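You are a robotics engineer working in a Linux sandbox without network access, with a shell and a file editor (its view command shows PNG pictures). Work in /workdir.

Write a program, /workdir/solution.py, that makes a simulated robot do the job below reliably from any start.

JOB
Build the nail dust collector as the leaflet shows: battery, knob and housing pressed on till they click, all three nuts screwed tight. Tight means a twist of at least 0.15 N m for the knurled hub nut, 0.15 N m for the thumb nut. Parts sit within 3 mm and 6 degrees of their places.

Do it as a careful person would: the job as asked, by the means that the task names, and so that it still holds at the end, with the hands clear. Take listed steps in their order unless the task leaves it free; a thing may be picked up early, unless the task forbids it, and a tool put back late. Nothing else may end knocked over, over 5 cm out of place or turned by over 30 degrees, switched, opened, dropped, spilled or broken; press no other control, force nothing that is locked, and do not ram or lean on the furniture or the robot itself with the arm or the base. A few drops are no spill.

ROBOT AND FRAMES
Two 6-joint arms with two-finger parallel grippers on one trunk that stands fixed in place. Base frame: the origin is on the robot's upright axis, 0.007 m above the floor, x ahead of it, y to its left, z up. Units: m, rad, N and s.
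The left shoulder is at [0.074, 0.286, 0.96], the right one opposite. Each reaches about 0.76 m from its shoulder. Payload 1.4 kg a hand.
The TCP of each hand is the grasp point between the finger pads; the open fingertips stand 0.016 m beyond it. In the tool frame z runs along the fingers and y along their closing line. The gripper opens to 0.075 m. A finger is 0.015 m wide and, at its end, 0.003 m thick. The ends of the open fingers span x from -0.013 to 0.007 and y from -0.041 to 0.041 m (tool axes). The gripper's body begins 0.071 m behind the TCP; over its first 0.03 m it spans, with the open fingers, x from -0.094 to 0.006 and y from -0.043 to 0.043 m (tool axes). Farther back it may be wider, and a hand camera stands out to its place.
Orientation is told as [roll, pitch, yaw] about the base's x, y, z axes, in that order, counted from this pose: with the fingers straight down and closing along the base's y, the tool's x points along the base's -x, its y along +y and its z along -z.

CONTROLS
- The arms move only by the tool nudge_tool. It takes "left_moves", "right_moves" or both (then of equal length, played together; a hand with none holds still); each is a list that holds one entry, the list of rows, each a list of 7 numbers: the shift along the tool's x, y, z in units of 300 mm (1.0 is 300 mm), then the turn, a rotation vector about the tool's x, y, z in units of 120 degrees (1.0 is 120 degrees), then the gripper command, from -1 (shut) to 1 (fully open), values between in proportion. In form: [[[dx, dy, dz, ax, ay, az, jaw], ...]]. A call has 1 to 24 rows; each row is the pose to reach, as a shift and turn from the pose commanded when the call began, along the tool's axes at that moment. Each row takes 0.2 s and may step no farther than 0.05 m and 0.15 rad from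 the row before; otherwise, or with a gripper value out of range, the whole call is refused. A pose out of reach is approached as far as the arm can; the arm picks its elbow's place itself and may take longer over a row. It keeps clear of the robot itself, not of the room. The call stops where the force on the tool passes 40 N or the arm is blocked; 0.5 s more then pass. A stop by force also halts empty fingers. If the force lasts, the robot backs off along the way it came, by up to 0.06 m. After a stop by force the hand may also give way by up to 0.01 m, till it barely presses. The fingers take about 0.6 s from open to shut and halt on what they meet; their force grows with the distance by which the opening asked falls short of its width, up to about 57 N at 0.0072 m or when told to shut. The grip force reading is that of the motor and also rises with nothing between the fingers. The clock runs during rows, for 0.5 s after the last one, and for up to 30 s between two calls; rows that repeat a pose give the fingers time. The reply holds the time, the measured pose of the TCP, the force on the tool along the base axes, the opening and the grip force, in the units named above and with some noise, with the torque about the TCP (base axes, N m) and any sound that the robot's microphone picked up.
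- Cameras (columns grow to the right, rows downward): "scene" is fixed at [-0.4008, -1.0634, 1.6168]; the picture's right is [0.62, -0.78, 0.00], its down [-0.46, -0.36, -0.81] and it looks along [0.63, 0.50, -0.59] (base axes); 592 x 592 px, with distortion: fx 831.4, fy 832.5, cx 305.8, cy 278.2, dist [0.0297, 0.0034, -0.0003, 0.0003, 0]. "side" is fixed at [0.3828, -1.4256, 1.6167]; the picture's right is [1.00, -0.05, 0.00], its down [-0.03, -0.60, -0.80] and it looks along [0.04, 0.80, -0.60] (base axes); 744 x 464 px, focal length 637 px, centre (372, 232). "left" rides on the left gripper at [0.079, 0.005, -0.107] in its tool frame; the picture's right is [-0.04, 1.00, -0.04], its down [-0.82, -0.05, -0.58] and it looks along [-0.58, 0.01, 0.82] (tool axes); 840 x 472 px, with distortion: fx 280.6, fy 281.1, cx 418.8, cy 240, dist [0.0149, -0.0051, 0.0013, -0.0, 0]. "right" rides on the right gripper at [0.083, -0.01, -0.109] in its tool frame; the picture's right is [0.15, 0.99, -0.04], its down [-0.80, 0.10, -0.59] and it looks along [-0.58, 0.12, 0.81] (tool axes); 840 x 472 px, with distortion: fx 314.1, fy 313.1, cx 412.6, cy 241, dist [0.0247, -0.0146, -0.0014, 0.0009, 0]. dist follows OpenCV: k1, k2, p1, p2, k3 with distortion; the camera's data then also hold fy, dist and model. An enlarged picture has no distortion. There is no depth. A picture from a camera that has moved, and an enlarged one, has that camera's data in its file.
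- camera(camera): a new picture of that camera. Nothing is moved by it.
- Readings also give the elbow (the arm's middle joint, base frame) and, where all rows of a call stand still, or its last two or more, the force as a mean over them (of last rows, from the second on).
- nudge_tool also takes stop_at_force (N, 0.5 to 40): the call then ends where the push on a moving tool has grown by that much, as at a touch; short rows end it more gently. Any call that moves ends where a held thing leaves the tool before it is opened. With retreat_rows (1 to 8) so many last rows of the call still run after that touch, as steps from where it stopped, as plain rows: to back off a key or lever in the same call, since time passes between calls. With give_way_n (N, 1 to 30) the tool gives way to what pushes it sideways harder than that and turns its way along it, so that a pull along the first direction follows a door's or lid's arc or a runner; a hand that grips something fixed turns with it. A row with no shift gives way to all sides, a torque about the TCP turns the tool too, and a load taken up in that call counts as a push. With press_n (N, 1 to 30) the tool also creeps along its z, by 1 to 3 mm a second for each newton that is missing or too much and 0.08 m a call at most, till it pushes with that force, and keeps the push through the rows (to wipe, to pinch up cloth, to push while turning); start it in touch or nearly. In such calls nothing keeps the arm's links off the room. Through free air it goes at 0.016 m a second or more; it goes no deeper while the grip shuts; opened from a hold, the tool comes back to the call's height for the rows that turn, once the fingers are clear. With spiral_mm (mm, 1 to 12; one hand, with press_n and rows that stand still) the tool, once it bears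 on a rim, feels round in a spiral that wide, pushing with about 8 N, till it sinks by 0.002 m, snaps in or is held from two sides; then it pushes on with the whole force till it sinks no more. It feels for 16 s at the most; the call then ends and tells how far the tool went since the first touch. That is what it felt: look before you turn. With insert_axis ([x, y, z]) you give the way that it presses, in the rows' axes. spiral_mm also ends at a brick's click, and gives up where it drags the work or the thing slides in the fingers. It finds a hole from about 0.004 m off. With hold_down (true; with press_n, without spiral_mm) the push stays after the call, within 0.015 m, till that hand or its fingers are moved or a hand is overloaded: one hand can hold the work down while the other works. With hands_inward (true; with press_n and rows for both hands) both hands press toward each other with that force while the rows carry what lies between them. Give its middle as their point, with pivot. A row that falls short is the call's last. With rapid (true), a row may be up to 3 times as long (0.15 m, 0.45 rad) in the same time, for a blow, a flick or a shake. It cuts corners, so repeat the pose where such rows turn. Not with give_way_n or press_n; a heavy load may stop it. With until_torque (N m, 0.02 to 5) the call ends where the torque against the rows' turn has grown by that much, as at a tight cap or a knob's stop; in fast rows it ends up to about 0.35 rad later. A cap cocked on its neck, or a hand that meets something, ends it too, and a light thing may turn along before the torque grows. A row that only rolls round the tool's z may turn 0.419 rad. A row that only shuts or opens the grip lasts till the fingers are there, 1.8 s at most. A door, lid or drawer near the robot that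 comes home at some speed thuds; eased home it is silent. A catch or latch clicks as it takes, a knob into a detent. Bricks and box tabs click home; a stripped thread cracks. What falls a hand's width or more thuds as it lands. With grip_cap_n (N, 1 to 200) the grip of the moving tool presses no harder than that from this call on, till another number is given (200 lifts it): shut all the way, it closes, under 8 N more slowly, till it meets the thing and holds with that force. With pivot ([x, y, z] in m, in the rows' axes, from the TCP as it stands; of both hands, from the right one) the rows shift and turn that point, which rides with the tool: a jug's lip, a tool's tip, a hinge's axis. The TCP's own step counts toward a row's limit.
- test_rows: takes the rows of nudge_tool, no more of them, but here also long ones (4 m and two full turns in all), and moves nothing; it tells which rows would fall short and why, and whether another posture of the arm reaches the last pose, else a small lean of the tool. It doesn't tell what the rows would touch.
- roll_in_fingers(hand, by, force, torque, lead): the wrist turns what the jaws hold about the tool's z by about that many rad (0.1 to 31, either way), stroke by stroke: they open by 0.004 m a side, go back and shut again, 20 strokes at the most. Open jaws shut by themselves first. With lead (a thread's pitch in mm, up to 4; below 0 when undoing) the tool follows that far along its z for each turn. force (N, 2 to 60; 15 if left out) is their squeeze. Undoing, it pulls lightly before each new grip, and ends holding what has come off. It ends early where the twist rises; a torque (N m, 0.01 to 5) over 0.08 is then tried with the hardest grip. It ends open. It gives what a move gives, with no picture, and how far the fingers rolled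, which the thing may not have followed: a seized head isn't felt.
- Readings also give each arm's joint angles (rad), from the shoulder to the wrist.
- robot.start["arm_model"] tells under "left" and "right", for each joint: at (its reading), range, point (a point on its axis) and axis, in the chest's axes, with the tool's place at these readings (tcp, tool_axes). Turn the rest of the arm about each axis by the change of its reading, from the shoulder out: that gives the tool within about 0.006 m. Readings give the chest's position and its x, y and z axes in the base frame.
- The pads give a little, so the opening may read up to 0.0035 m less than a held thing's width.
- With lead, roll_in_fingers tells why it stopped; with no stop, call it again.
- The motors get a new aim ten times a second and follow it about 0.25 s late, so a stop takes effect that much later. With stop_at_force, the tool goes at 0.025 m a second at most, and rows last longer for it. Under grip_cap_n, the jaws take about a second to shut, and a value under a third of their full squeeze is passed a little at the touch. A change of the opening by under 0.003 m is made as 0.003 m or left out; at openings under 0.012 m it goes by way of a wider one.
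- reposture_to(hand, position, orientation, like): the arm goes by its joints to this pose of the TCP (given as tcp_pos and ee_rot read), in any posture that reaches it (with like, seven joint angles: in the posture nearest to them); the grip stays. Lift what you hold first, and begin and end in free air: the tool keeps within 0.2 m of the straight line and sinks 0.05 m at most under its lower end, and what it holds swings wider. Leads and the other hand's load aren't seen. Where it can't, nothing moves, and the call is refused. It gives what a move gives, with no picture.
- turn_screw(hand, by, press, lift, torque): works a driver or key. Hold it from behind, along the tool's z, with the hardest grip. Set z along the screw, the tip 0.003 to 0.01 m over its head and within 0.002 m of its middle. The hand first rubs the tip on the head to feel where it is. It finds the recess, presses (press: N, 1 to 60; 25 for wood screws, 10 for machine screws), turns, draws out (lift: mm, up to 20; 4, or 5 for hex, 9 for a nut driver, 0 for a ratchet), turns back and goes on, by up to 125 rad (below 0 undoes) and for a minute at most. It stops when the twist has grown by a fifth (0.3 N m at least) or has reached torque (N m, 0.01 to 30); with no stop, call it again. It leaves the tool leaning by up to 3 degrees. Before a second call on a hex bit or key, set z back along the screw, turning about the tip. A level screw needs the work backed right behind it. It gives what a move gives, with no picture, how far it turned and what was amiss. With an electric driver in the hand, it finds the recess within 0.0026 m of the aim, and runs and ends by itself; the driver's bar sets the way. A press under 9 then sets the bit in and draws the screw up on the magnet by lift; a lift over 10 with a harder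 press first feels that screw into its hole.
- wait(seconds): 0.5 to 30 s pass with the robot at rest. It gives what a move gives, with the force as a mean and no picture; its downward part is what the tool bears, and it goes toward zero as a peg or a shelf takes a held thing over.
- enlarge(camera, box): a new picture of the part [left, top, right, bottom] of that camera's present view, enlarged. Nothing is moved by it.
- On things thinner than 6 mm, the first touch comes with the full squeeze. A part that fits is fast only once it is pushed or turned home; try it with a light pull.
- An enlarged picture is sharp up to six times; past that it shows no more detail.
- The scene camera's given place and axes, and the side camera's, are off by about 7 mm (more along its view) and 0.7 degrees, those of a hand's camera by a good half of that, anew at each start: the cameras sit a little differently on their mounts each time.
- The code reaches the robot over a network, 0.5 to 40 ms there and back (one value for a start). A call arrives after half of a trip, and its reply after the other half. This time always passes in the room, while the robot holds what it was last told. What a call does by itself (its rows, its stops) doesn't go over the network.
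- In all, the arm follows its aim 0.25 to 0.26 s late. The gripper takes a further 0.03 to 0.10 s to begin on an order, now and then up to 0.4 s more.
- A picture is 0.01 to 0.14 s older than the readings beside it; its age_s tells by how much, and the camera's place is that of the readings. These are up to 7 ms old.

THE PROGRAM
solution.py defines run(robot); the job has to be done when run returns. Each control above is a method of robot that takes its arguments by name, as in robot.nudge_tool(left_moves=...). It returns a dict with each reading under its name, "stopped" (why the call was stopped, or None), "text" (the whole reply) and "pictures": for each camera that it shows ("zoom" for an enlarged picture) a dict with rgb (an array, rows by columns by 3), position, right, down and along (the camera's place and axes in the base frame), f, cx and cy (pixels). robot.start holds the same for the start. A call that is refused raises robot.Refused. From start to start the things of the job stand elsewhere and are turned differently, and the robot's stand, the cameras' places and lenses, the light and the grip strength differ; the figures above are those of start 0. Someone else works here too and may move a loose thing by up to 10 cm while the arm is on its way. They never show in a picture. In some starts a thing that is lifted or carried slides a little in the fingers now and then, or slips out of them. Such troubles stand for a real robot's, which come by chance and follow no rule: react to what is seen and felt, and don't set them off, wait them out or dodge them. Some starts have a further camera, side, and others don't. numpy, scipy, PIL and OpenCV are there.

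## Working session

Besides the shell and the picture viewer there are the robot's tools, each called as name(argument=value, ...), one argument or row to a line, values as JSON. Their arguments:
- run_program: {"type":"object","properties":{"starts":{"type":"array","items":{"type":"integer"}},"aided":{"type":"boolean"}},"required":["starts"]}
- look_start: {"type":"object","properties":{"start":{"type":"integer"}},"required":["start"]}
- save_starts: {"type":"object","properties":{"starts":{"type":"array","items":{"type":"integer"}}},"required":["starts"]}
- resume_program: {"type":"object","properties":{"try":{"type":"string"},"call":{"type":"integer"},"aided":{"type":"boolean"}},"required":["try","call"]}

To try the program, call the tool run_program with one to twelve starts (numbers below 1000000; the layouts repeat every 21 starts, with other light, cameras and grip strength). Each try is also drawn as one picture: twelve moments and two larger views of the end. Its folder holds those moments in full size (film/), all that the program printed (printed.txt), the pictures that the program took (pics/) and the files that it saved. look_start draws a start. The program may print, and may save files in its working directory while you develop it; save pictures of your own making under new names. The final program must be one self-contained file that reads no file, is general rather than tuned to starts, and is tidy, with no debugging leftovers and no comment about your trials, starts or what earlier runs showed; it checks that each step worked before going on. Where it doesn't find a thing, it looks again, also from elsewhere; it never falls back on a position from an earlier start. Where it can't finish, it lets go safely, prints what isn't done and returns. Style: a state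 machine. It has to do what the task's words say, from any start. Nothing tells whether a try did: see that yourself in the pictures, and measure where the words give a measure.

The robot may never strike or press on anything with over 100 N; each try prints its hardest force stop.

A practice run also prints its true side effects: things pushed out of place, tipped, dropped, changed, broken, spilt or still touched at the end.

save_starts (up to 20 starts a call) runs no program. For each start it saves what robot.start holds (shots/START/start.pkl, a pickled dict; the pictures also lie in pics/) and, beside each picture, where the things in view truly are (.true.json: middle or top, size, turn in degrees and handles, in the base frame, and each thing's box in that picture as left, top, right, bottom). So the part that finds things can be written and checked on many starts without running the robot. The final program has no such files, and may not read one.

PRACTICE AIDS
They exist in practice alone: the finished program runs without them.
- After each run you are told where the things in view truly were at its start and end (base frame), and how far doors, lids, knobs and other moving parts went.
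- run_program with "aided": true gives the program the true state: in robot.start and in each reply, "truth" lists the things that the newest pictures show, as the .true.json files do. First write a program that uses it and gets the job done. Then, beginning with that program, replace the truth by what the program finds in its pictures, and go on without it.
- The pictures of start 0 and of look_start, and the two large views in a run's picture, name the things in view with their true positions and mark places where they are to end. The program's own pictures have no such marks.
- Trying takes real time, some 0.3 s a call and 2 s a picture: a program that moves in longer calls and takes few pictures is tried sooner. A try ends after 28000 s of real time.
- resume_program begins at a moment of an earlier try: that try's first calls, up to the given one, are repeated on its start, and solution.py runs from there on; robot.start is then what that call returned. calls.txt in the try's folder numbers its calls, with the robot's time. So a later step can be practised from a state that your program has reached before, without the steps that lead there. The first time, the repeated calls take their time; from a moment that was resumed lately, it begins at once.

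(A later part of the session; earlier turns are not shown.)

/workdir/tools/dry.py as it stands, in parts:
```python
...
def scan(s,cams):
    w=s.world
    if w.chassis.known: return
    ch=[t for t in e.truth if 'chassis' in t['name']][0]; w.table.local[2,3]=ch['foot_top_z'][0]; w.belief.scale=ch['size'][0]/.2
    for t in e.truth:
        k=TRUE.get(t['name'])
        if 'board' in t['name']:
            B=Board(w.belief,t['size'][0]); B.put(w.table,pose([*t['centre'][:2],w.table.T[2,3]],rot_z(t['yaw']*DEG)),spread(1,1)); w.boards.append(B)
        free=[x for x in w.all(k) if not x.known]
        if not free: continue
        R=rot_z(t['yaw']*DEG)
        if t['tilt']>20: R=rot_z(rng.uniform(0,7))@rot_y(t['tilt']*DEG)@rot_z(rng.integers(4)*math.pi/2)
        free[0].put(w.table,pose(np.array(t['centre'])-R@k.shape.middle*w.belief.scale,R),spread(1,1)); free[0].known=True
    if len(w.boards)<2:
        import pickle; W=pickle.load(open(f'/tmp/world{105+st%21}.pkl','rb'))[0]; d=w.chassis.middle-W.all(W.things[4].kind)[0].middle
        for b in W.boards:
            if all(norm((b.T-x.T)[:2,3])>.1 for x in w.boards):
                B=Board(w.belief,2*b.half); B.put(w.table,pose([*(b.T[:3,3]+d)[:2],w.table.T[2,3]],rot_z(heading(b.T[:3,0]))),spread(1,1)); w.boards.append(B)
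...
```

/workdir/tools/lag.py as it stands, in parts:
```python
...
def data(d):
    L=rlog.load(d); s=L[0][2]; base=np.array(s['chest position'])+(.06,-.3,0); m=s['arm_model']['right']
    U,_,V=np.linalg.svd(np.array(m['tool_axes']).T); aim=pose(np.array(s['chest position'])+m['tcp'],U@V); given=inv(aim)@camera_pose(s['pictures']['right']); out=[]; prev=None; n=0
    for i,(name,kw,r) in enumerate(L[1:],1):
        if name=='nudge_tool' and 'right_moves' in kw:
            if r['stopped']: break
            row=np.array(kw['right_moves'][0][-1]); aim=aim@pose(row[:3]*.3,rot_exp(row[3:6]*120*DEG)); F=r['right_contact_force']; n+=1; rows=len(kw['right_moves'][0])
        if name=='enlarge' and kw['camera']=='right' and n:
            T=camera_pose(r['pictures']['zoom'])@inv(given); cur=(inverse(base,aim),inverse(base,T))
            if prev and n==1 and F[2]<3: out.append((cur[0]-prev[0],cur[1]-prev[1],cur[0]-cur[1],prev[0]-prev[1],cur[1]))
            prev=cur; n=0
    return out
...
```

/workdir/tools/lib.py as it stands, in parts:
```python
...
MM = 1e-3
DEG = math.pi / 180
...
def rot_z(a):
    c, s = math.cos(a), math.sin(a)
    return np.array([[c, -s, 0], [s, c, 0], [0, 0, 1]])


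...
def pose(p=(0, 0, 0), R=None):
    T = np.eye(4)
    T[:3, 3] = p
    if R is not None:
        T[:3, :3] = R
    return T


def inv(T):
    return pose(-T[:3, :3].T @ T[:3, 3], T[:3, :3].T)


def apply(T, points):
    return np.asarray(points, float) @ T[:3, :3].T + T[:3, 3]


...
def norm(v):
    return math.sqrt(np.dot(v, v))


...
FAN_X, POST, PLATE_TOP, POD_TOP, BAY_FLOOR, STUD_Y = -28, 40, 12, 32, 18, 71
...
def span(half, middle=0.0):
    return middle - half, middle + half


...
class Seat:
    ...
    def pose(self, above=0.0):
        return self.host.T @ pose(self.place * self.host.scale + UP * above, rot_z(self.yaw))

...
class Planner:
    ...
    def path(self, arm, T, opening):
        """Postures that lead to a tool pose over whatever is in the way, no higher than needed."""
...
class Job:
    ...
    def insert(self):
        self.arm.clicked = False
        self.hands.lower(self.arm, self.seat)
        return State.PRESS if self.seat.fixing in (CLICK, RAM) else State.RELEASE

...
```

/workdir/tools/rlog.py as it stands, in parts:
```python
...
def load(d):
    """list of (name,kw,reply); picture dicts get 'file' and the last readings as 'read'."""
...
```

run_program(
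  starts=[128,130,132,139],
  aided=true,
)

```text
start 128: the program ran to its end; ended at 254 s after 277 calls; force stops 0; side effects: none; picture: runs/018_start128/film.png
truly, at the start (base frame, m): collector chassis middle [0.498, -0.21, 0.764], turned -99.0 degrees; fan damper middle [0.379, -0.095, 0.749], turned 70.0 degrees; fan damper middle [0.344, -0.218, 0.749], turned 175.0 degrees; fan damper middle [0.356, 0.141, 0.749], turned 153.0 degrees; fan damper middle [0.346, -0.034, 0.756], turned 99.0 degrees; fan motor middle [0.42, 0.026, 0.774], turned -180.0 degrees; impeller middle [0.584, -0.043, 0.76], turned 90.0 degrees; pleated filter middle [0.484, -0.396, 0.764], turned 74.0 degrees; top grille middle [0.469, -0.62, 0.76], turned -144.0 degrees; battery pack middle [0.238, -0.509, 0.764], turned 169.0 degrees; speed knob middle [0.312, -0.255, 0.751], turned 59.0 degrees; knurled hub nut middle [0.291, -0.417, 0.757], turned -159.0 degrees; fan housing middle [0.588, 0.146, 0.794], turned -100.0 degrees; thumb nut middle [0.385, -0.235, 0.749], turned 51.0 degrees; thumb nut middle [0.312, -0.655, 0.749], turned -85.0 degrees; fan board middle [0.52, 0.069, 0.747], turned -101.0 degrees
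truly, at the end (base frame, m): collector chassis middle [0.498, -0.21, 0.764], turned -99.0 degrees; fan damper middle [0.407, -0.489, 0.757], turned -179.0 degrees; fan damper middle [0.451, -0.14, 0.76], turned 81.0 degrees; fan damper middle [0.356, 0.141, 0.749], turned 153.0 degrees; fan damper middle [0.463, -0.137, 0.77], turned 62.0 degrees; fan motor middle [0.42, 0.026, 0.774], turned -180.0 degrees; impeller middle [0.584, -0.043, 0.76], turned 90.0 degrees; pleated filter middle [0.484, -0.396, 0.764], turned 74.0 degrees; top grille middle [0.469, -0.62, 0.76], turned -144.0 degrees; battery pack middle [0.512, -0.278, 0.782], turned -99.0 degrees; speed knob middle [0.454, -0.268, 0.783], turned 81.0 degrees; knurled hub nut middle [0.291, -0.417, 0.757], turned -159.0 degrees; fan housing middle [0.588, 0.146, 0.794], turned -100.0 degrees; thumb nut middle [0.385, -0.235, 0.749], turned 51.0 degrees; thumb nut middle [0.312, -0.655, 0.749], turned -85.0 degrees; filter board middle [0.418, -0.472, 0.747], turned -101.0 degrees
CHECK: the damper does not sit in its place
GRASP: no way to go on with this part
CHECK: the damper does not sit in its place
RELEASE: the damper is not where it was expected
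Not done: damper put in place; damper put in place; damper put in place; damper put in place; motor put in place; impeller put in place; hub nut screwed tight; housing put in place; grille used crosswise to press the housing home; filter put in place; grille put in place; thumb nut screwed tight; thumb nut screwed tight.

start 130: the program ran to its end; ended at 268 s after 304 calls; force stops 0; side effects: none; picture: runs/018_start130/film.png
truly, at the start (base frame, m): collector chassis middle [0.467, -0.175, 0.754], turned -81.0 degrees; fan damper middle [0.348, -0.048, 0.748], turned -39.0 degrees; fan damper middle [0.272, 0.083, 0.748], turned -9.0 degrees; fan damper middle [0.321, 0.247, 0.739], turned 123.0 degrees; fan damper middle [0.28, -0.001, 0.748], turned 99.0 degrees; fan motor middle [0.305, -0.166, 0.756], turned -120.0 degrees; impeller middle [0.502, 0.009, 0.751], turned 10.0 degrees; pleated filter middle [0.524, -0.373, 0.754], turned 6.0 degrees; top grille middle [0.567, -0.52, 0.751], turned -70.0 degrees; battery pack middle [0.439, -0.394, 0.758], turned -72.0 degrees; speed knob middle [0.294, -0.464, 0.741], turned -3.0 degrees; knurled hub nut middle [0.363, -0.294, 0.74], turned 122.0 degrees; fan housing middle [0.508, 0.148, 0.784], turned 25.0 degrees; thumb nut middle [0.397, -0.666, 0.74], turned 132.0 degrees; thumb nut middle [0.528, -0.653, 0.74], turned 153.0 degrees; fan board middle [0.408, 0.078, 0.738], turned -82.0 degrees
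truly, at the end (base frame, m): collector chassis middle [0.467, -0.175, 0.754], turned -81.0 degrees; fan damper middle [0.402, -0.12, 0.75], turned 57.0 degrees; fan damper middle [0.272, 0.083, 0.748], turned -9.0 degrees; fan damper middle [0.321, 0.247, 0.739], turned 123.0 degrees; fan damper middle [0.28, -0.001, 0.748], turned 99.0 degrees; fan motor middle [0.305, -0.166, 0.756], turned -120.0 degrees; impeller middle [0.502, 0.009, 0.751], turned 10.0 degrees; pleated filter middle [0.524, -0.373, 0.754], turned 6.0 degrees; top grille middle [0.567, -0.52, 0.751], turned -70.0 degrees; battery pack middle [0.501, -0.234, 0.772], turned -80.0 degrees; speed knob middle [0.444, -0.243, 0.773], turned 38.0 degrees; knurled hub nut middle [0.363, -0.294, 0.74], turned 122.0 degrees; fan housing middle [0.508, 0.148, 0.784], turned 25.0 degrees; thumb nut middle [0.397, -0.666, 0.74], turned 132.0 degrees; thumb nut middle [0.528, -0.653, 0.74], turned 153.0 degrees; fan board middle [0.408, 0.078, 0.738], turned -82.0 degrees
GRASP: the right arm was stopped: stopped in row 1 (right hand): the held thing left the tool; the commanded pose is now the measured one
INSERT: the damper is not where it was expected
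GRASP: the damper is not where it was expected
CHECK: the damper does not sit in its place
Not done: damper put in place; damper put in place; damper put in place; damper put in place; motor put in place; impeller put in place; hub nut screwed tight; housing put in place; grille used crosswise to press the housing home; filter put in place; grille put in place; thumb nut screwed tight; thumb nut screwed tight.

start 132: the program ran to its end; ended at 221 s after 258 calls; force stops 0; side effects: none; picture: runs/018_start132/film.png
truly, at the start (base frame, m): collector chassis middle [0.532, -0.125, 0.77], turned -98.0 degrees; fan damper middle [0.38, 0.163, 0.755], turned 85.0 degrees; fan damper middle [0.384, -0.053, 0.755], turned -6.0 degrees; fan damper middle [0.374, 0.051, 0.755], turned -103.0 degrees; fan damper middle [0.521, 0.157, 0.762], turned 175.0 degrees; fan motor middle [0.525, 0.05, 0.779], turned -22.0 degrees; impeller middle [0.639, 0.056, 0.766], turned -129.0 degrees; pleated filter middle [0.59, -0.342, 0.769], turned 145.0 degrees; top grille middle [0.534, -0.486, 0.766], turned 111.0 degrees; battery pack middle [0.373, -0.342, 0.773], turned 171.0 degrees; speed knob middle [0.401, -0.121, 0.757], turned -21.0 degrees; knurled hub nut middle [0.405, -0.585, 0.755], turned 179.0 degrees; fan housing middle [0.684, 0.187, 0.799], turned -161.0 degrees; thumb nut middle [0.455, -0.37, 0.763], turned -72.0 degrees; thumb nut middle [0.428, -0.204, 0.756], turned -178.0 degrees; filter board middle [0.512, -0.393, 0.753], turned -94.0 degrees
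truly, at the end (base frame, m): collector chassis middle [0.532, -0.125, 0.77], turned -98.0 degrees; fan damper middle [0.38, 0.163, 0.755], turned 85.0 degrees; fan damper middle [0.488, -0.06, 0.767], turned 157.0 degrees; fan damper middle [0.374, 0.051, 0.755], turned -103.0 degrees; fan damper middle [0.521, 0.157, 0.762], turned 175.0 degrees; fan motor middle [0.525, 0.05, 0.779], turned -22.0 degrees; impeller middle [0.639, 0.056, 0.766], turned -129.0 degrees; pleated filter middle [0.59, -0.342, 0.769], turned 145.0 degrees; top grille middle [0.534, -0.486, 0.766], turned 111.0 degrees; battery pack middle [0.547, -0.191, 0.787], turned 82.0 degrees; speed knob middle [0.49, -0.183, 0.789], turned -11.0 degrees; knurled hub nut middle [0.405, -0.585, 0.755], turned 179.0 degrees; fan housing middle [0.684, 0.187, 0.799], turned -161.0 degrees; thumb nut middle [0.455, -0.37, 0.763], turned -72.0 degrees; thumb nut middle [0.428, -0.204, 0.756], turned -178.0 degrees; filter board middle [0.512, -0.393, 0.753], turned -94.0 degrees
CHECK: the damper does not sit in its place
CHECK: the damper does not sit in its place
GRASP: the damper is not where it was expected
CHECK: the damper does not sit in its place
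Not done: damper put in place; damper put in place; damper put in place; damper put in place; motor put in place; impeller put in place; hub nut screwed tight; housing put in place; grille used crosswise to press the housing home; filter put in place; grille put in place; thumb nut screwed tight; thumb nut screwed tight.

start 139: the program ran to its end; ended at 249 s after 254 calls; force stops 0; side effects: none; picture: runs/018_start139/film.png
truly, at the start (base frame, m): collector chassis middle [0.508, -0.253, 0.755], turned -107.0 degrees; fan damper middle [0.368, 0.06, 0.738], turned 116.0 degrees; fan damper middle [0.342, -0.009, 0.738], turned -50.0 degrees; fan damper middle [0.35, -0.184, 0.738], turned 46.0 degrees; fan damper middle [0.35, -0.224, 0.738], turned 171.0 degrees; fan motor middle [0.491, -0.029, 0.765], turned -114.0 degrees; impeller middle [0.605, -0.054, 0.75], turned 140.0 degrees; pleated filter middle [0.465, -0.452, 0.754], turned 92.0 degrees; top grille middle [0.517, -0.614, 0.75], turned 58.0 degrees; battery pack middle [0.37, -0.449, 0.758], turned -41.0 degrees; speed knob middle [0.293, -0.494, 0.749], turned -56.0 degrees; knurled hub nut middle [0.259, -0.508, 0.739], turned -141.0 degrees; fan housing middle [0.6, 0.081, 0.787], turned 77.0 degrees; thumb nut middle [0.381, -0.251, 0.739], turned 160.0 degrees; thumb nut middle [0.313, -0.578, 0.748], turned 22.0 degrees; filter board middle [0.425, -0.535, 0.737], turned -89.0 degrees
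truly, at the end (base frame, m): collector chassis middle [0.508, -0.253, 0.755], turned -107.0 degrees; fan damper middle [0.368, 0.06, 0.738], turned 116.0 degrees; fan damper middle [0.342, -0.009, 0.738], turned -50.0 degrees; fan damper middle [0.337, -0.2, 0.739], turned -55.0 degrees; fan damper middle [0.35, -0.224, 0.738], turned 171.0 degrees; fan motor middle [0.491, -0.029, 0.765], turned -114.0 degrees; impeller middle [0.605, -0.054, 0.75], turned 140.0 degrees; pleated filter middle [0.465, -0.452, 0.754], turned 92.0 degrees; top grille middle [0.517, -0.614, 0.75], turned 58.0 degrees; battery pack middle [0.513, -0.327, 0.774], turned -107.0 degrees; speed knob middle [0.452, -0.309, 0.776], turned -27.0 degrees; knurled hub nut middle [0.259, -0.508, 0.739], turned -141.0 degrees; fan housing middle [0.6, 0.081, 0.787], turned 77.0 degrees; thumb nut middle [0.381, -0.251, 0.739], turned 160.0 degrees; thumb nut middle [0.313, -0.578, 0.748], turned 22.0 degrees; filter board middle [0.425, -0.535, 0.737], turned -89.0 degrees
RELEASE: the damper is not where it was expected
SET_DOWN: the right arm was stopped: stopped in row 1 (right hand): the held thing left the tool; the commanded pose is now the measured one
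GRASP: no way to go on with this part
APPROACH: the damper is not where it was expected
Not done: damper put in place; damper put in place; damper put in place; damper put in place; motor put in place; impeller put in place; hub nut screwed tight; housing put in place; grille used crosswise to press the housing home; filter put in place; grille put in place; thumb nut screwed tight; thumb nut screwed tight.
```

```bash
cd /workdir && ./sm 018 12
```

```text
018_start128 L2 [277 p120 254s] END 2 15  0.949 cpu 35 real 425 knoR batR~ batR damR ! ! damR~ damR~ damR ! damR !
   [169 p88 140s] check the damper does not sit in its place
   [183 p92 160s] grasp no way to go on with this part
   [248 p110 224s] check the damper does not sit in its place
   [275 p120 249s] release the damper is not where it was expected
018_start130 L4 [304 p147 268s] END 2 15  0.929 cpu 42 real 500 knoR batR~ batR ! damR ! damR~ ! damR~ damR !
   [181 p97 150s] grasp the right arm was stopped: stopped in row 1 (right hand): the held thing left the tool; the commanded pose is now the mea
   [205 p109 168s] insert the damper is not where it was expected
   [248 p126 211s] grasp the damper is not where it was expected
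   [302 p147 263s] check the damper does not sit in its place
018_start132 L6 [258 p124 221s] END 2 15  0.933 cpu 30 real 380 knoR batR~ batR damR ! damR ! ! damR !
   [180 p93 152s] check the damper does not sit in its place
   [208 p103 176s] check the damper does not sit in its place
   [224 p109 192s] grasp the damper is not where it was expected
   [256 p124 215s] check the damper does not sit in its place
018_start139 L13 [254 p116 249s] END 2 15  1.020 cpu 43 real 407 knoR batR~ batR damR ! damR~ ! ! damL~ !
   [179 p90 153s] release the damper is not where it was expected
   [207 p100 187s] set_down the right arm was stopped: stopped in row 1 (right hand): the held thing left the tool; the commanded pose is now the
   [231 p111 216s] grasp no way to go on with this part
   [252 p116 244s] approach the damper is not where it was expected
```

```bash
cd /workdir && ./lg 018_128 135 170 'fit|STATE|NO|mv|held|SETB|sight r damper' ; echo; ./lg 018_132 160 181 'fit|STATE|NO|mv|held|SETB|sight r damper'
```

```text
135 p74  mv r 3 F [-3.4 -0.1 12.9] w 31.8 52.6 z 0.7991 
136 p75  held battery ok 0.86/0.80 err [-9.5 0. 3.4] tilt 0/1 
136 p75  fit [0.8 0. -0.3 1.8 3.4 0.1] lag [-1.3 -1.3 -8.7] F [-3.4 -0.1 12.9] 
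137 p75  mv r 3 F [0.8 0.0 4.0] w 31.8 52.6 z 0.8013 
137 p75  STATE release battery 
138 p75  mv r 3 F [0.5 -0.4 0.6] w 41.8 0.1 z 0.8012 
139 p75  mv r 4 F [-0.8 0.4 -0.2] w 41.8 0.0 z 0.8282 
140 p75  mv r 1 F [-0.1 -0.2 -0.5] w 41.8 0.1 z 0.8281 
141 p76  fit [0.6 -0.2 0.2 -1.5 7. -0.4] lag [-0.1 -0.9 1.6] F [-0.1 -0.2 -0.5] 
141 p76  STATE check battery 
141 p76  STATE choose damper scale 0.948 cpu 21 real 219 
141 p76  STATE approach damper damper right cost 0.1 seat r 0.37 tilt 7 w 13 
142 p76  mv r 10 F [0.6 -0.5 0.9] w 28.8 0.2 z 0.8353 
144 p77  mv r 5 F [0.8 0.5 1.1] w 28.8 0.1 z 0.7906 
145 p78  sight r damper ok 0.94 sh 1.00 su 1 [-1.1 1.2 0.7 -5.6 -5.2 2.9] err [-13.4 1.8 2.2] tilt 1/0 
145 p78  STATE grasp damper 
146 p78  mv r 5 F [0.8 0.6 0.9] w 28.8 0.1 z 0.7666 
147 p79  sight r damper ok 0.92 sh 1.00 su 1 [-0.3 0.5 0.5 -2.5 -0.6 -4.3] err [-13.3 2. 1.9] tilt 1/0 
148 p79  mv r 3 F [0.3 0.4 0.3] w 28.8 0.0 z 0.7618 
149 p79  mv r 3 F [-0.8 0.6 0.1] w 11.6 3.7 z 0.7614 
150 p79  mv r 3 F [1.0 0.4 -1.9] w 11.6 3.9 z 0.7903 
151 p80  sight r damper ok 0.81 sh 0.64 su 12 [-1.2 0. 1.7 8. 23.3 -1.4] err [-11.7 1.6 1.1] tilt 1/0 
151 p80  STATE carry damper damper right cost 0.2 seat r 0.37 tilt 7 w 12 
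152 p80  mv r 6 F [-2.5 -1.2 -0.1] w 11.6 4.4 z 0.8175 
152 p80  STATE insert damper 
153 p81  sight r damper NO 0.72 sh 0.64 su 1 [0. 0. 0. 0. 0. 0.] err [-9.3 -0.8 1.1] tilt 1/2 
153 p81  held damper ok 0.66/0.81 err [-9.3 -0.8 1.1] tilt 1/2 
153 p81  fit [5.3 -0.5 42.5 -7.1 -14.5 -0.] lag [-1.9 -1.5 -1.7] F [-2.5 -1.2 -0.1] 
154 p81  mv r 4 F [0.8 0.3 0.4] w 11.6 3.9 z 0.7961 
155 p82  sight r damper NO 0.72 sh 0.64 su 1 [0. 0. 0. 0. 0. 0.] err [-9.1 0.3 1.4] tilt 1/1 
155 p82  held damper ok 0.67/0.81 err [-9.1 0.3 1.4] tilt 1/1 
155 p82  fit [-2.7 -0.6 20.8 -0.1 11.3 -0.] lag [-0.4 -0.3 0.6] F [0.8 0.3 0.4] 
156 p82  mv r 3 F [0.8 0.7 -0.1] w 11.6 4.5 z 0.7987 
157 p83  sight r damper NO 0.71 sh 0.63 su 1 [0. 0. 0. 0. 0. 0.] err [-9.4 0.3 1.7] tilt 0/1 
157 p83  held damper ok 0.67/0.81 err [-9.4 0.3 1.7] tilt 0/1 
157 p83  fit [0. 0.3 23.1 2. 2.6 -0.] lag [-0.5 -0.8 0.6] F [0.8 0.7 -0.1] 
158 p83  mv r 4 F [-0.5 0.3 0.4] w 11.6 4.2 z 0.7971 
159 p84  sight r damper NO 0.72 sh 0.63 su 1 [0. 0. 0. 0. 0. 0.] err [-9. 0.5 1.4] tilt 0/1 
159 p84  held damper ok 0.67/0.81 err [-9. 0.5 1.4] tilt 0/1 
159 p84  fit [0.5 0.5 21.8 2.9 -0.1 -0.] lag [-0.7 -1.3 -1.1] F [-0.5 0.3 0.4] 
160 p84  mv r 4 F [-0.1 0.6 -0.1] w 11.6 4.2 z 0.7945 
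161 p85  sight r damper NO 0.74 sh 0.63 su 1 [0. 0. 0. 0. 0. 0.] err [-9.2 0.3 0.6] tilt 0/1 
161 p85  held damper ok 0.69/0.81 err [-9.2 0.3 0.6] tilt 0/1 
161 p85  fit [0.4 0.3 19. 4. -2.7 -0.] lag [-0.6 -0.8 -1.2] F [-0.1 0.6 -0.1] 
162 p85  mv r 3 F [2.3 0.7 4.6] w 11.6 4.0 z 0.7932 
163 p86  sight r damper NO 0.73 sh 0.64 su 1 [0. 0. 0. 0. 0. 0.] err [-9.8 0.1 0.4] tilt 0/2 
163 p86  held damper ok 0.69/0.81 err [-9.8 0.1 0.4] tilt 0/2 
163 p86  fit [-0.3 0.1 17.8 3.6 -3.2 -0.] lag [0.1 -0.7 -1.4] F [2.3 0.7 4.6] 
163 p86  STATE release damper 
164 p86  mv r 2 F [0.0 -1.5 2.7] w 11.6 3.9 z 0.7933 
165 p86  mv r 3 F [-0.9 0.1 0.5] w 21.5 0.2 z 0.7934 
166 p86  mv r 3 F [0.3 0.0 -0.8] w 21.5 0.1 z 0.8113 
167 p86  mv r 1 F [0.9 0.1 -0.6] w 21.5 0.1 z 0.8124 
168 p87  sight r damper NO 0.36 sh 1.00 su 16 [0. 0. 0. 0. 0. 0.] err [-5.6 0.3 -12.4] tilt 0/55 
169 p88  sight r damper ok 0.64 sh 1.00 su 22 [0.7 3.6 -14.5 -310.2 -311.6 40.8] err [-10.4 0.4 1.2] tilt 25/55 
169 p88  fit [-3.7 2.3 14.2 398.5 -189.5 47.9] lag [0.7 -0.4 0.9] F [0.9 0.1 -0.6] 
169 p88  STATE check damper 
169 p88  SETBACK check the damper does not sit in its place 
169 p88  STATE recover damper 
170 p88  mv r 0 F [0.9 0.2 -0.5] w 21.5 0.0 z 0.8124 

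160 p84  mv r 3 F [0.6 -0.8 0.6] w 29.2 0.1 z 0.7681 
161 p84  mv r 3 F [-0.9 -1.1 1.7] w 11.0 2.9 z 0.7679 
162 p84  mv r 3 F [2.9 2.0 -1.0] w 11.0 2.9 z 0.7966 
163 p85  sight r damper ok 0.83 sh 0.59 su 7 [-0.7 0.3 1.2 -0.1 20.4 0.2] err [-1.3 0.5 0.1] tilt 2/0 
163 p85  STATE carry damper damper right cost 0.6 seat r 0.41 tilt 14 w 11 
164 p85  mv r 7 F [-2.0 -1.9 -0.4] w 11.0 3.0 z 0.8208 
164 p85  STATE insert damper 
165 p86  sight r damper NO 0.61 sh 0.60 su 1 [0. 0. 0. 0. 0. 0.] err [0.3 -0.3 -1.1] tilt 0/2 
165 p86  held damper ok 0.60/0.83 err [0.3 -0.3 -1.1] tilt 0/2 
165 p86  fit [3.1 -0.4 38.8 -0.4 -7.8 -0.] lag [-1.2 -0.8 -0.8] F [-2. -1.9 -0.4] 
166 p86  mv r 4 F [0.2 1.1 0.5] w 11.0 3.4 z 0.8043 
167 p87  sight r damper NO 0.66 sh 0.60 su 1 [0. 0. 0. 0. 0. 0.] err [-0.1 -0.4 -1.8] tilt 0/1 
167 p87  held damper ok 0.64/0.83 err [-0.1 -0.4 -1.8] tilt 0/1 
167 p87  fit [-1.2 0.5 22. 2.5 4.4 -0.] lag [-0.2 -0.5 -0.3] F [0.2 1.1 0.5] 
168 p87  mv r 3 F [-1.4 -1.0 0.5] w 11.0 2.6 z 0.8043 
169 p88  sight r damper NO 0.65 sh 0.60 su 1 [0. 0. 0. 0. 0. 0.] err [-0. -0.4 -1.9] tilt 0/1 
169 p88  held damper ok 0.61/0.83 err [-0. -0.4 -1.9] tilt 0/1 
169 p88  fit [-1.2 0.4 21.9 3.1 4.1 -0.] lag [0.8 -0.8 0.4] F [-1.4 -1. 0.5] 
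170 p88  mv r 3 F [0.7 0.2 1.1] w 11.0 2.8 z 0.806 
171 p89  sight r damper NO 0.70 sh 0.60 su 1 [0. 0. 0. 0. 0. 0.] err [-0.1 -0.3 -1.6] tilt 0/1 
171 p89  held damper ok 0.67/0.83 err [-0.1 -0.3 -1.6] tilt 0/1 
171 p89  fit [0.7 0.4 23.1 -1.2 -0.4 0.] lag [-0.4 -0.9 -0.1] F [0.7 0.2 1.1] 
172 p89  mv r 4 F [-0.6 -0.7 0.9] w 11.0 2.7 z 0.8027 
173 p90  sight r damper NO 0.64 sh 0.60 su 1 [0. 0. 0. 0. 0. 0.] err [0.1 0.4 -1.7] tilt 0/1 
173 p90  held damper ok 0.61/0.83 err [0.1 0.4 -1.7] tilt 0/1 
173 p90  fit [-0.2 -0. 20. -2.9 1.9 0.] lag [0.2 -0.8 -0.1] F [-0.6 -0.7 0.9] 
174 p90  mv r 3 F [0.1 -0.2 0.3] w 11.0 3.0 z 0.8001 
175 p91  sight r damper NO 0.67 sh 0.60 su 1 [0. 0. 0. 0. 0. 0.] err [0.4 0.7 -1.4] tilt 0/1 
175 p91  held damper ok 0.64/0.83 err [0.4 0.7 -1.4] tilt 0/1 
175 p91  fit [0.1 0.2 17.3 -1.8 -0.7 0.] lag [0.2 -1.2 -0.4] F [0.1 -0.2 0.3] 
175 p91  STATE release damper 
176 p91  mv r 3 F [1.4 -1.6 0.9] w 21.1 0.1 z 0.7999 
177 p91  mv r 3 F [0.0 -0.4 -1.0] w 21.1 0.0 z 0.8179 
178 p91  mv r 1 F [-0.6 0.3 -1.3] w 21.1 0.0 z 0.8178 
179 p92  sight r damper NO 0.07 sh 0.63 su 1 [0. 0. 0. 0. 0. 0.] err [5.3 11.4 1.2] tilt 0/180 
180 p93  sight r damper ok 0.93 sh 0.73 su 7 [12.1 -6. 0.7 -9.9 -78.1 2.7] err [-0.6 -0.7 -2.5] tilt 4/180 
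180 p93  fit [-5.6 -11.7 -3.6 55.1 -56.4 0.3] lag [-0.3 -0.5 1.8] F [-0.6 0.3 -1.3] 
180 p93  STATE check damper 
180 p93  SETBACK check the damper does not sit in its place 
180 p93  STATE recover damper 
181 p93  mv r 0 F [0.3 1.1 -1.1] w 21.1 0.0 z 0.8178 
```

```bash
cd /workdir && cat src/25_parts.py src/22_hand.py; cat tools/show.py
```

```text
# ---------------------------------------------------------------- the kit, in mm at its nominal size

FAN_X, POST, PLATE_TOP, POD_TOP, BAY_FLOOR, STUD_Y = -28, 40, 12, 32, 18, 71
BAY, KNOB_SHAFT = (68, 26), (68, -36)


def span(half, middle=0.0):
    return middle - half, middle + half


def quarter_turns(x=0.0, first=0.0):
    return [pose((x, 0, 0), rot_z(first + k * math.pi / 2)) for k in range(4)]


def chassis_shape():
    s = Shape(2.5)
    s.box(span(100), span(70), (0, PLATE_TOP), SLATE, 3.5)
    s.box((41, 95), span(59), (PLATE_TOP - 0.5, POD_TOP), GREY, 0.4, edges="y")
    s.box((46, 90), span(64), (PLATE_TOP - 0.5, POD_TOP), GREY, 0.4, edges="x")
    for x, y in itertools.product((46, 90), span(59)):
        s.cylinder(x, y, (PLATE_TOP, POD_TOP), 5, GREY, edges="z")
    s.patch(span(17.3, BAY[0]), span(23.3, BAY[1]), POD_TOP, HOLE)
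    s.pin(*KNOB_SHAFT, (POD_TOP, 44))
    for place in quarter_turns(FAN_X):
        s.pin(*apply(place, (POST, POST, 0))[:2], (PLATE_TOP, 34))
        s.box(span(1.4, 55.8), span(20), (10, 20), WHITE, 1.3, place=place)
    return s.done()


def housing_shape():
    s = Shape(3)
    for k, place in enumerate(quarter_turns()):
        s.box((58, 62), span(62), (0, 72), GREY, 0.5, "yz" if k % 2 else "y", place)
        s.box((54, 58), span(40), (59, 62), GREY, 0.0, "", place)
        for i in range(-4, 5):
            s.patch((-29, -7), span(2.45, 11 * i), 62, BLACK, place @ pose(R=rot_y(math.pi / 2)))
    for k in (-1, 1):
        s.box(span(12), (k * 61, k * 80), (62, 72), GREY, 1.0)
        s.pin(0, k * STUD_Y, (72, 90))
    return s.done()


def filter_shape():
    s = Shape(2.5)
    for place in quarter_turns():
        s.box((53.3, 57.3), span(57.3), (0, 10), BLACK, 0.6, "y", place)
    s.box(span(53.3), span(53.3), (0, 8), WHITE, edges="")
    for k in (-1, 1):
        s.box(span(1.4, k * 35), span(16), (0, 26), BLACK, 0.6)
    return s.done()


def grille_shape():
    s = Shape(2.5)
    for k in (-1, 1):
        s.box(span(62), (k * 56, k * 62), (0, 4), PINK, 0.6, "x")
        s.box((k * 53.2, k * 62), span(57), (0, 4), PINK, 0.6, "y")
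        s.box(span(12), (k * 59, k * 80), (0, 4), PINK, 1.2)
        s.hole(0, k * STUD_Y, 4, 3.6)
    for i in range(-3, 4):
        s.box(span(3, 14 * i), span(57), (0, 4), PINK, 0.6, "y")
    s.box(span(6), span(30), (4, 18), PINK, 3)
    return s.done()


def motor_shape():
    s = Shape(1.5)
    for place in quarter_turns(first=math.pi / 4):
        x, y, _ = apply(place, (POST * math.sqrt(2), 0, 0))
        s.box((16, 50.5), span(5), (0, 4), BLACK, 0.6, "x", place)
        s.cylinder(x, y, (0, 4), 8, BLACK, bevel=0.5)
        s.hole(x, y, 4, 3.6, material=CREASE)
    s.cylinder(0, 0, (0, 18), 17, STEEL, edges="tz", bevel=0.6)
    s.pin(0, 0, (18, 47))
    return s.done()


def impeller_shape():
    s = Shape(1.5)
    s.cylinder(0, 0, (0, 18), 16, GREEN, bevel=0.5)
    s.hole(0, 0, 18, 3.35)
    s.hole(0, 0, 0, 3.35, -1)
    for k in range(6):
        s.box((14, 46.8), span(9.8), (0.3, 1), GREEN, 0.3, place=pose((0, 0, 5.5), rot_z(k * math.pi / 3) @ rot_x(24 * DEG)))
    return s.done()


def battery_shape():
    s = Shape(1.5)
    s.box(span(17), span(23), (0, 30), BLACK, 0.5)
    s.box(span(17), span(23), (29, 44), GREEN, 3.5)
    return s.done()


def knob_shape():
    s = Shape(0.7)
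    s.cylinder(0, 0, (0, 14), 11, PINK, edges="bz", bevel=1.0)
    s.cylinder(0, 0, (13, 14), 11, PINK, edges="t")
    s.cylinder(0, 0, (14, 16), 11, PINK, 9, edges="t")
    s.hole(0, 0, 0, 3.35, -1)
    return s.done()


def ring_shape(radius, height, material):
    s = Shape(0.6)
    s.cylinder(0, 0, (0, height), radius, material, bevel=0.5)
    s.hole(0, 0, height, 3.35)
    s.hole(0, 0, 0, 3.35, -1)
    return s.done()


def leaflet_shape():
    s = Shape(6, creases=False)
    s.box(span(210), (0, 297), (-2, 0), PAPER, place=pose((0, -70, 2), rot_x(62 * DEG)))
    return s.done()


# ---------------------------------------------------------------- the hand, in mm in the tool frame

# Sections of a finger: z, front x, back x, and its inner and outer face counted from the opening.
FINGER = [(16.2, 6.3, -2.6, 0.6, 1.9), (14.7, 7.0, -5.5, 0.0, 2.8), (-10.5, 6.5, -27.7, 0.6, 7.6),
          (-16.5, 6.9, -33.0, 1.1, 9.5), (-47.2, 6.9, -66.0, 3.5, 22.4), (-53.6, 8.3, -87.7, 2.7, 23.7)]
PINCH = np.array([0.0, 0.0, 10 * MM])
FULL_OPENING = 0.075


@functools.lru_cache(maxsize=None)
def hand_shape(opening, body=True, tips=True, fine=False):
    s = Shape(1.0, creases=False)
    for k in (-1, 1):
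        rings = [[(x, k * (opening / 2 + y), z) for x, y in ((f, i), (f, o), (b, i + 0.6 * (o - i)), (b, i))]
                 for z, f, b, i, o in FINGER[0 if tips else 3:]]
        for j, (low, high) in enumerate(zip(rings[1:], rings)):
            s.spacing = (1.2 if j else 0.25) if fine else 12
            s.prism(low, high, BLACK, edges="z" if j else "zt")
    if body:
        s.spacing = 30
        s.box((-94, 8), (-62, 62), (-101, -60), BLACK)
        s.box((-78, -10), (-34, 34), (-200, -101), BLACK)
        s.box((-10, 80), (-8, 8), (-125, -100), BLACK, edges="x")
        s.box((-16, 16), (-20, 20), (-16, 16), BLACK, place=pose((81, 0, -108), rot_y(-35 * DEG)))
    return s.done()
"""show.py run cols width pic... ; pic numbers are the p-numbers of my.txt; suffix r = raw"""
import sys; sys.path.insert(0,'/workdir/tools')
from lib import *; import rlog,pickle,os; from mont import mont
def pics(d):
    L=rlog.load(d); return [None]+[p for _,_,r in L[1:] for p in r['pictures'].values()]
def fits(d):
    F=[];f=open(f'/workdir/runs/{d}/fits.pkl','rb')
    while 1:
        try:F.append(pickle.load(f))
        except Exception:return F
def view(p,gain=1.):
    p=dict(p); p['rgb']=cv2.imread(p['file'])[...,::-1]; return View(p)
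KIND={k.name:k for k in KIT}
def overlay(im,v,shape,sc,T,col,others=()):
    for u in Outline(v,shape,sc,T,others,500 if shape.extent>.03 else 70).uv: cv2.circle(im,tuple((u*16).astype(int).tolist()),14,col,-1,cv2.LINE_AA,4)
if __name__=='__main__':
    if os.path.exists('/tmp/m.png'): os.remove('/tmp/m.png')
    d=sys.argv[1]; P=pics(d); F=fits(d); ims=[]
    for a in sys.argv[4:]:
        if '_' in a: d=a; P=pics(d); F=fits(d); continue
        n=int(a.rstrip('r')); v=view(P[n]); im=cv2.imread(P[n]['file'])
        for k,name,sc,T,score,ok,*_ in F:
            if k==n and a[-1]!='r': overlay(im,v,KIND[name].shape,sc,T,(0,255,255) if ok else (0,0,255))
        cv2.putText(im,a,(5,25),0,.8,(0,0,255),2); ims.append(im)
    mont(ims,int(sys.argv[2]),'/tmp/m.png',int(sys.argv[3]))
```

```bash
cd /workdir && python tools/show.py 018_start132 3 620 85 85r 89 90 91 91r 018_start128 80 84 86
```

```text
(no output)
```

View /tmp/m.png

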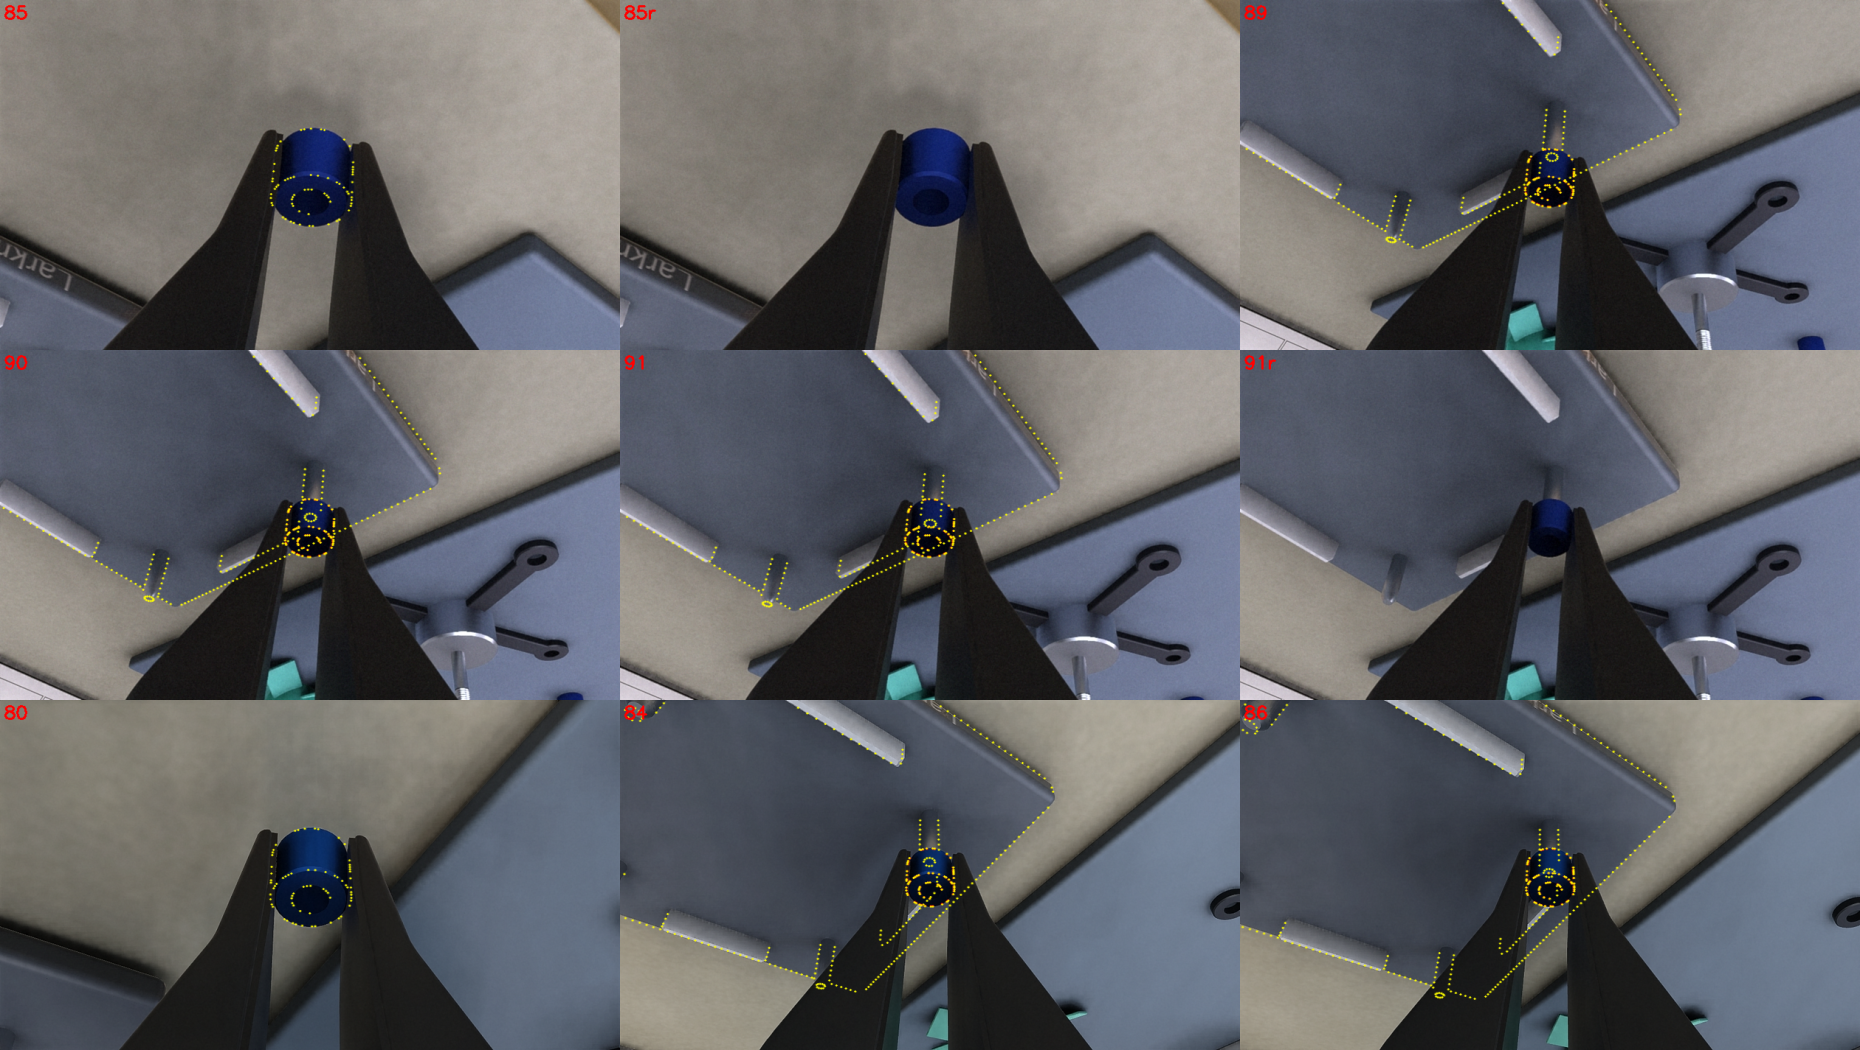

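```bash
cd /workdir && cat tools/rlog.py; grep -n "def pin" -A12 src/20_shape.py; cat > tools/tr.py <<'E'
"""tr.py RUN_START first last : true damper offsets from the nearest post"""
import sys; sys.path.insert(0,'/workdir/tools')
from lib import *; import rlog
r,s=sys.argv[1].split('_'); L=rlog.load(f'{r}_start{s}'); np.set_printoptions(precision=1,suppress=True)
ch=None
for n,(name,kw,rep) in enumerate(L):
    T=rep.get('truth') or []
    for t in T:
        if 'chassis' in t['name']: ch=t
    if not int(sys.argv[2])<=n<=int(sys.argv[3]): continue
    sc=ch['size'][0]/.2; C=pose([*ch['centre'][:2],ch['foot_top_z'][0]],rot_z(ch['yaw']*DEG))
    for t in T:
        if 'damper' in t['name']:
            p=apply(inv(C),np.array(t['centre']))
            d=min((p-np.array((FAN_X+x,y,PLATE_TOP+5.5))*MM*sc for x in span(POST) for y in span(POST)),key=lambda d:norm(d[:2]))
            if norm(d[:2])<.02: print(n,name[:5],C[:3,:3]@d*1e3,t['tilt'],rep.get('right_contact_force',''),rep.get('right_gripper_width',''))
print(ch)
E
python tools/tr.py 018_132 164 180; python tools/tr.py 018_128 152 169
```

```text
import pickle,glob,cv2,numpy as np,os
def load(d):
    """list of (name,kw,reply); picture dicts get 'file' and the last readings as 'read'."""
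    if not os.path.isdir(d): d='/workdir/runs/'+d
    L=[];f=open(d+'/log.pkl','rb')
    while 1:
        try:L.append(pickle.load(f))
        except Exception:break
    files=[x for x in sorted(glob.glob(d+'/pics/*.png'),key=lambda x:int(os.path.basename(x).split('_')[0]))]
    first=[x for x in files if os.path.basename(x).startswith('000_')]; files=[x for x in files if x not in first]
    n=sum(len(r['pictures']) for _,_,r in L[1:])
    files=files[max(0,len(files)-n):]
    k=0;last=L[0][2]
    for i,(n,kw,r) in enumerate(L):
        if 'time' in r: last=r
        for c,p in r['pictures'].items():
            if i==0: p['file']=d+f'/pics/000_{c}.png'; p['cam']=c
            else: p['file']=files[k] if k<len(files) else None;k+=1; p['cam']=kw.get('camera',c)
            p['read']=last; p['i']=i
    return L
def pic(L,i): return list(L[i][2]['pictures'].values())[0]
def byname(d):
    D={}
    for l in open('/workdir/runs/'+d+('/my.txt' if os.path.exists('/workdir/runs/'+d+'/my.txt') else '/printed.txt')):
        w=l.split('[')[0].split()
        if w and w[0].isdigit(): D.setdefault(' '.join(w[1:]) if '[' in l else w[1],[]).append(int(w[0]))
    return D
76:    def pin(self, x, y, z):
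77-        self.cylinder(x, y, (z[0], z[1] - 2), 3, STEEL, edges="z")
78-        self.cylinder(x, y, (z[1] - 2, z[1]), 3, STEEL, 1.7, edges="t")
79-
80-    def hole(self, x, y, z, radius, facing=1, material=HOLE):
81-        self._rim((x, y, z), radius, facing, np.array([1.0, 0, 0]), material, owner=-1)
82-
83-    def patch(self, x, y, z, material, place=np.eye(4)):
84-        """A rectangle drawn on a face that looks along z."""
85-        ring = apply(place, [(x[0], y[0], z), (x[1], y[0], z), (x[1], y[1], z), (x[0], y[1], z)])
86-        for a, b in zip(ring, np.roll(ring, -1, 0)):
87-            self._edge(a, b, place[:3, 2], unit((a + b) / 2 - ring.mean(0)), 0.0, material, owner=-1)
88-
164 nudge [ 1.  -1.8 40.7] 2 [-2.0, -1.9, -0.4] 0.011
165 enlar [ 1.  -1.8 40.7] 2  
166 nudge [-3.  -0.8 24.7] 1 [0.2, 1.1, 0.5] 0.011
167 enlar [-3.  -0.8 24.7] 1  
168 nudge [-3.  -0.8 24.7] 1 [-1.4, -1.0, 0.5] 0.011
169 enlar [-3.  -0.8 24.7] 1  
170 nudge [-1.  -0.8 25.7] 1 [0.7, 0.2, 1.1] 0.011
171 enlar [-1.  -0.8 25.7] 1  
172 nudge [-2.  -1.8 22.7] 1 [-0.6, -0.7, 0.9] 0.011
173 enlar [-2.  -1.8 22.7] 1  
174 nudge [-2.  -1.8 19.7] 1 [0.1, -0.2, 0.3] 0.011
175 enlar [-2.  -1.8 19.7] 1  
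176 nudge [ -7.  -12.8  -0.3] 180 [1.4, -1.6, 0.9] 0.0211
177 nudge [ -7.  -12.8  -0.3] 180 [0.0, -0.4, -1.0] 0.0211
178 nudge [ -7.  -12.8  -0.3] 180 [-0.6, 0.3, -1.3] 0.0211
179 enlar [ -7.  -12.8  -0.3] 180  
180 enlar [ -7.  -12.8  -0.3] 180  
{'name': 'collector chassis', 'centre': [0.532, -0.125, 0.77], 'size': [0.186, 0.13, 0.041], 'yaw': -98.0, 'tilt': 0, 'foot_top_z': [0.75, 0.791]}
152 nudge [ 3.4 -0.7 45.4] 2 [-2.5, -1.2, -0.1] 0.0116
153 enlar [ 3.4 -0.7 45.4] 2  
154 nudge [-4.6 -1.7 23.4] 1 [0.8, 0.3, 0.4] 0.0116
155 enlar [-4.6 -1.7 23.4] 1  
156 nudge [-1.6 -0.7 25.4] 1 [0.8, 0.7, -0.1] 0.0116
157 enlar [-1.6 -0.7 25.4] 1  
158 nudge [-1.6 -0.7 24.4] 1 [-0.5, 0.3, 0.4] 0.0116
159 enlar [-1.6 -0.7 24.4] 1  
160 nudge [-1.6 -0.7 22.4] 1 [-0.1, 0.6, -0.1] 0.0116
161 enlar [-1.6 -0.7 22.4] 1  
162 nudge [-1.6 -0.7 21.4] 2 [2.3, 0.7, 4.6] 0.0116
163 enlar [-1.6 -0.7 21.4] 2  
164 nudge [-1.6 -0.7 21.4] 2 [0.0, -1.5, 2.7] 0.0116
165 nudge [-5.6 -0.7 16.4] 55 [-0.9, 0.1, 0.5] 0.0215
166 nudge [-5.6 -0.7 16.4] 55 [0.3, 0.0, -0.8] 0.0215
167 nudge [-5.6 -0.7 16.4] 55 [0.9, 0.1, -0.6] 0.0215
168 enlar [-5.6 -0.7 16.4] 55  
169 enlar [-5.6 -0.7 16.4] 55  
{'name': 'collector chassis', 'centre': [0.498, -0.21, 0.764], 'size': [0.19, 0.133, 0.042], 'yaw': -99.0, 'tilt': 0, 'foot_top_z': [0.743, 0.785]}
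```

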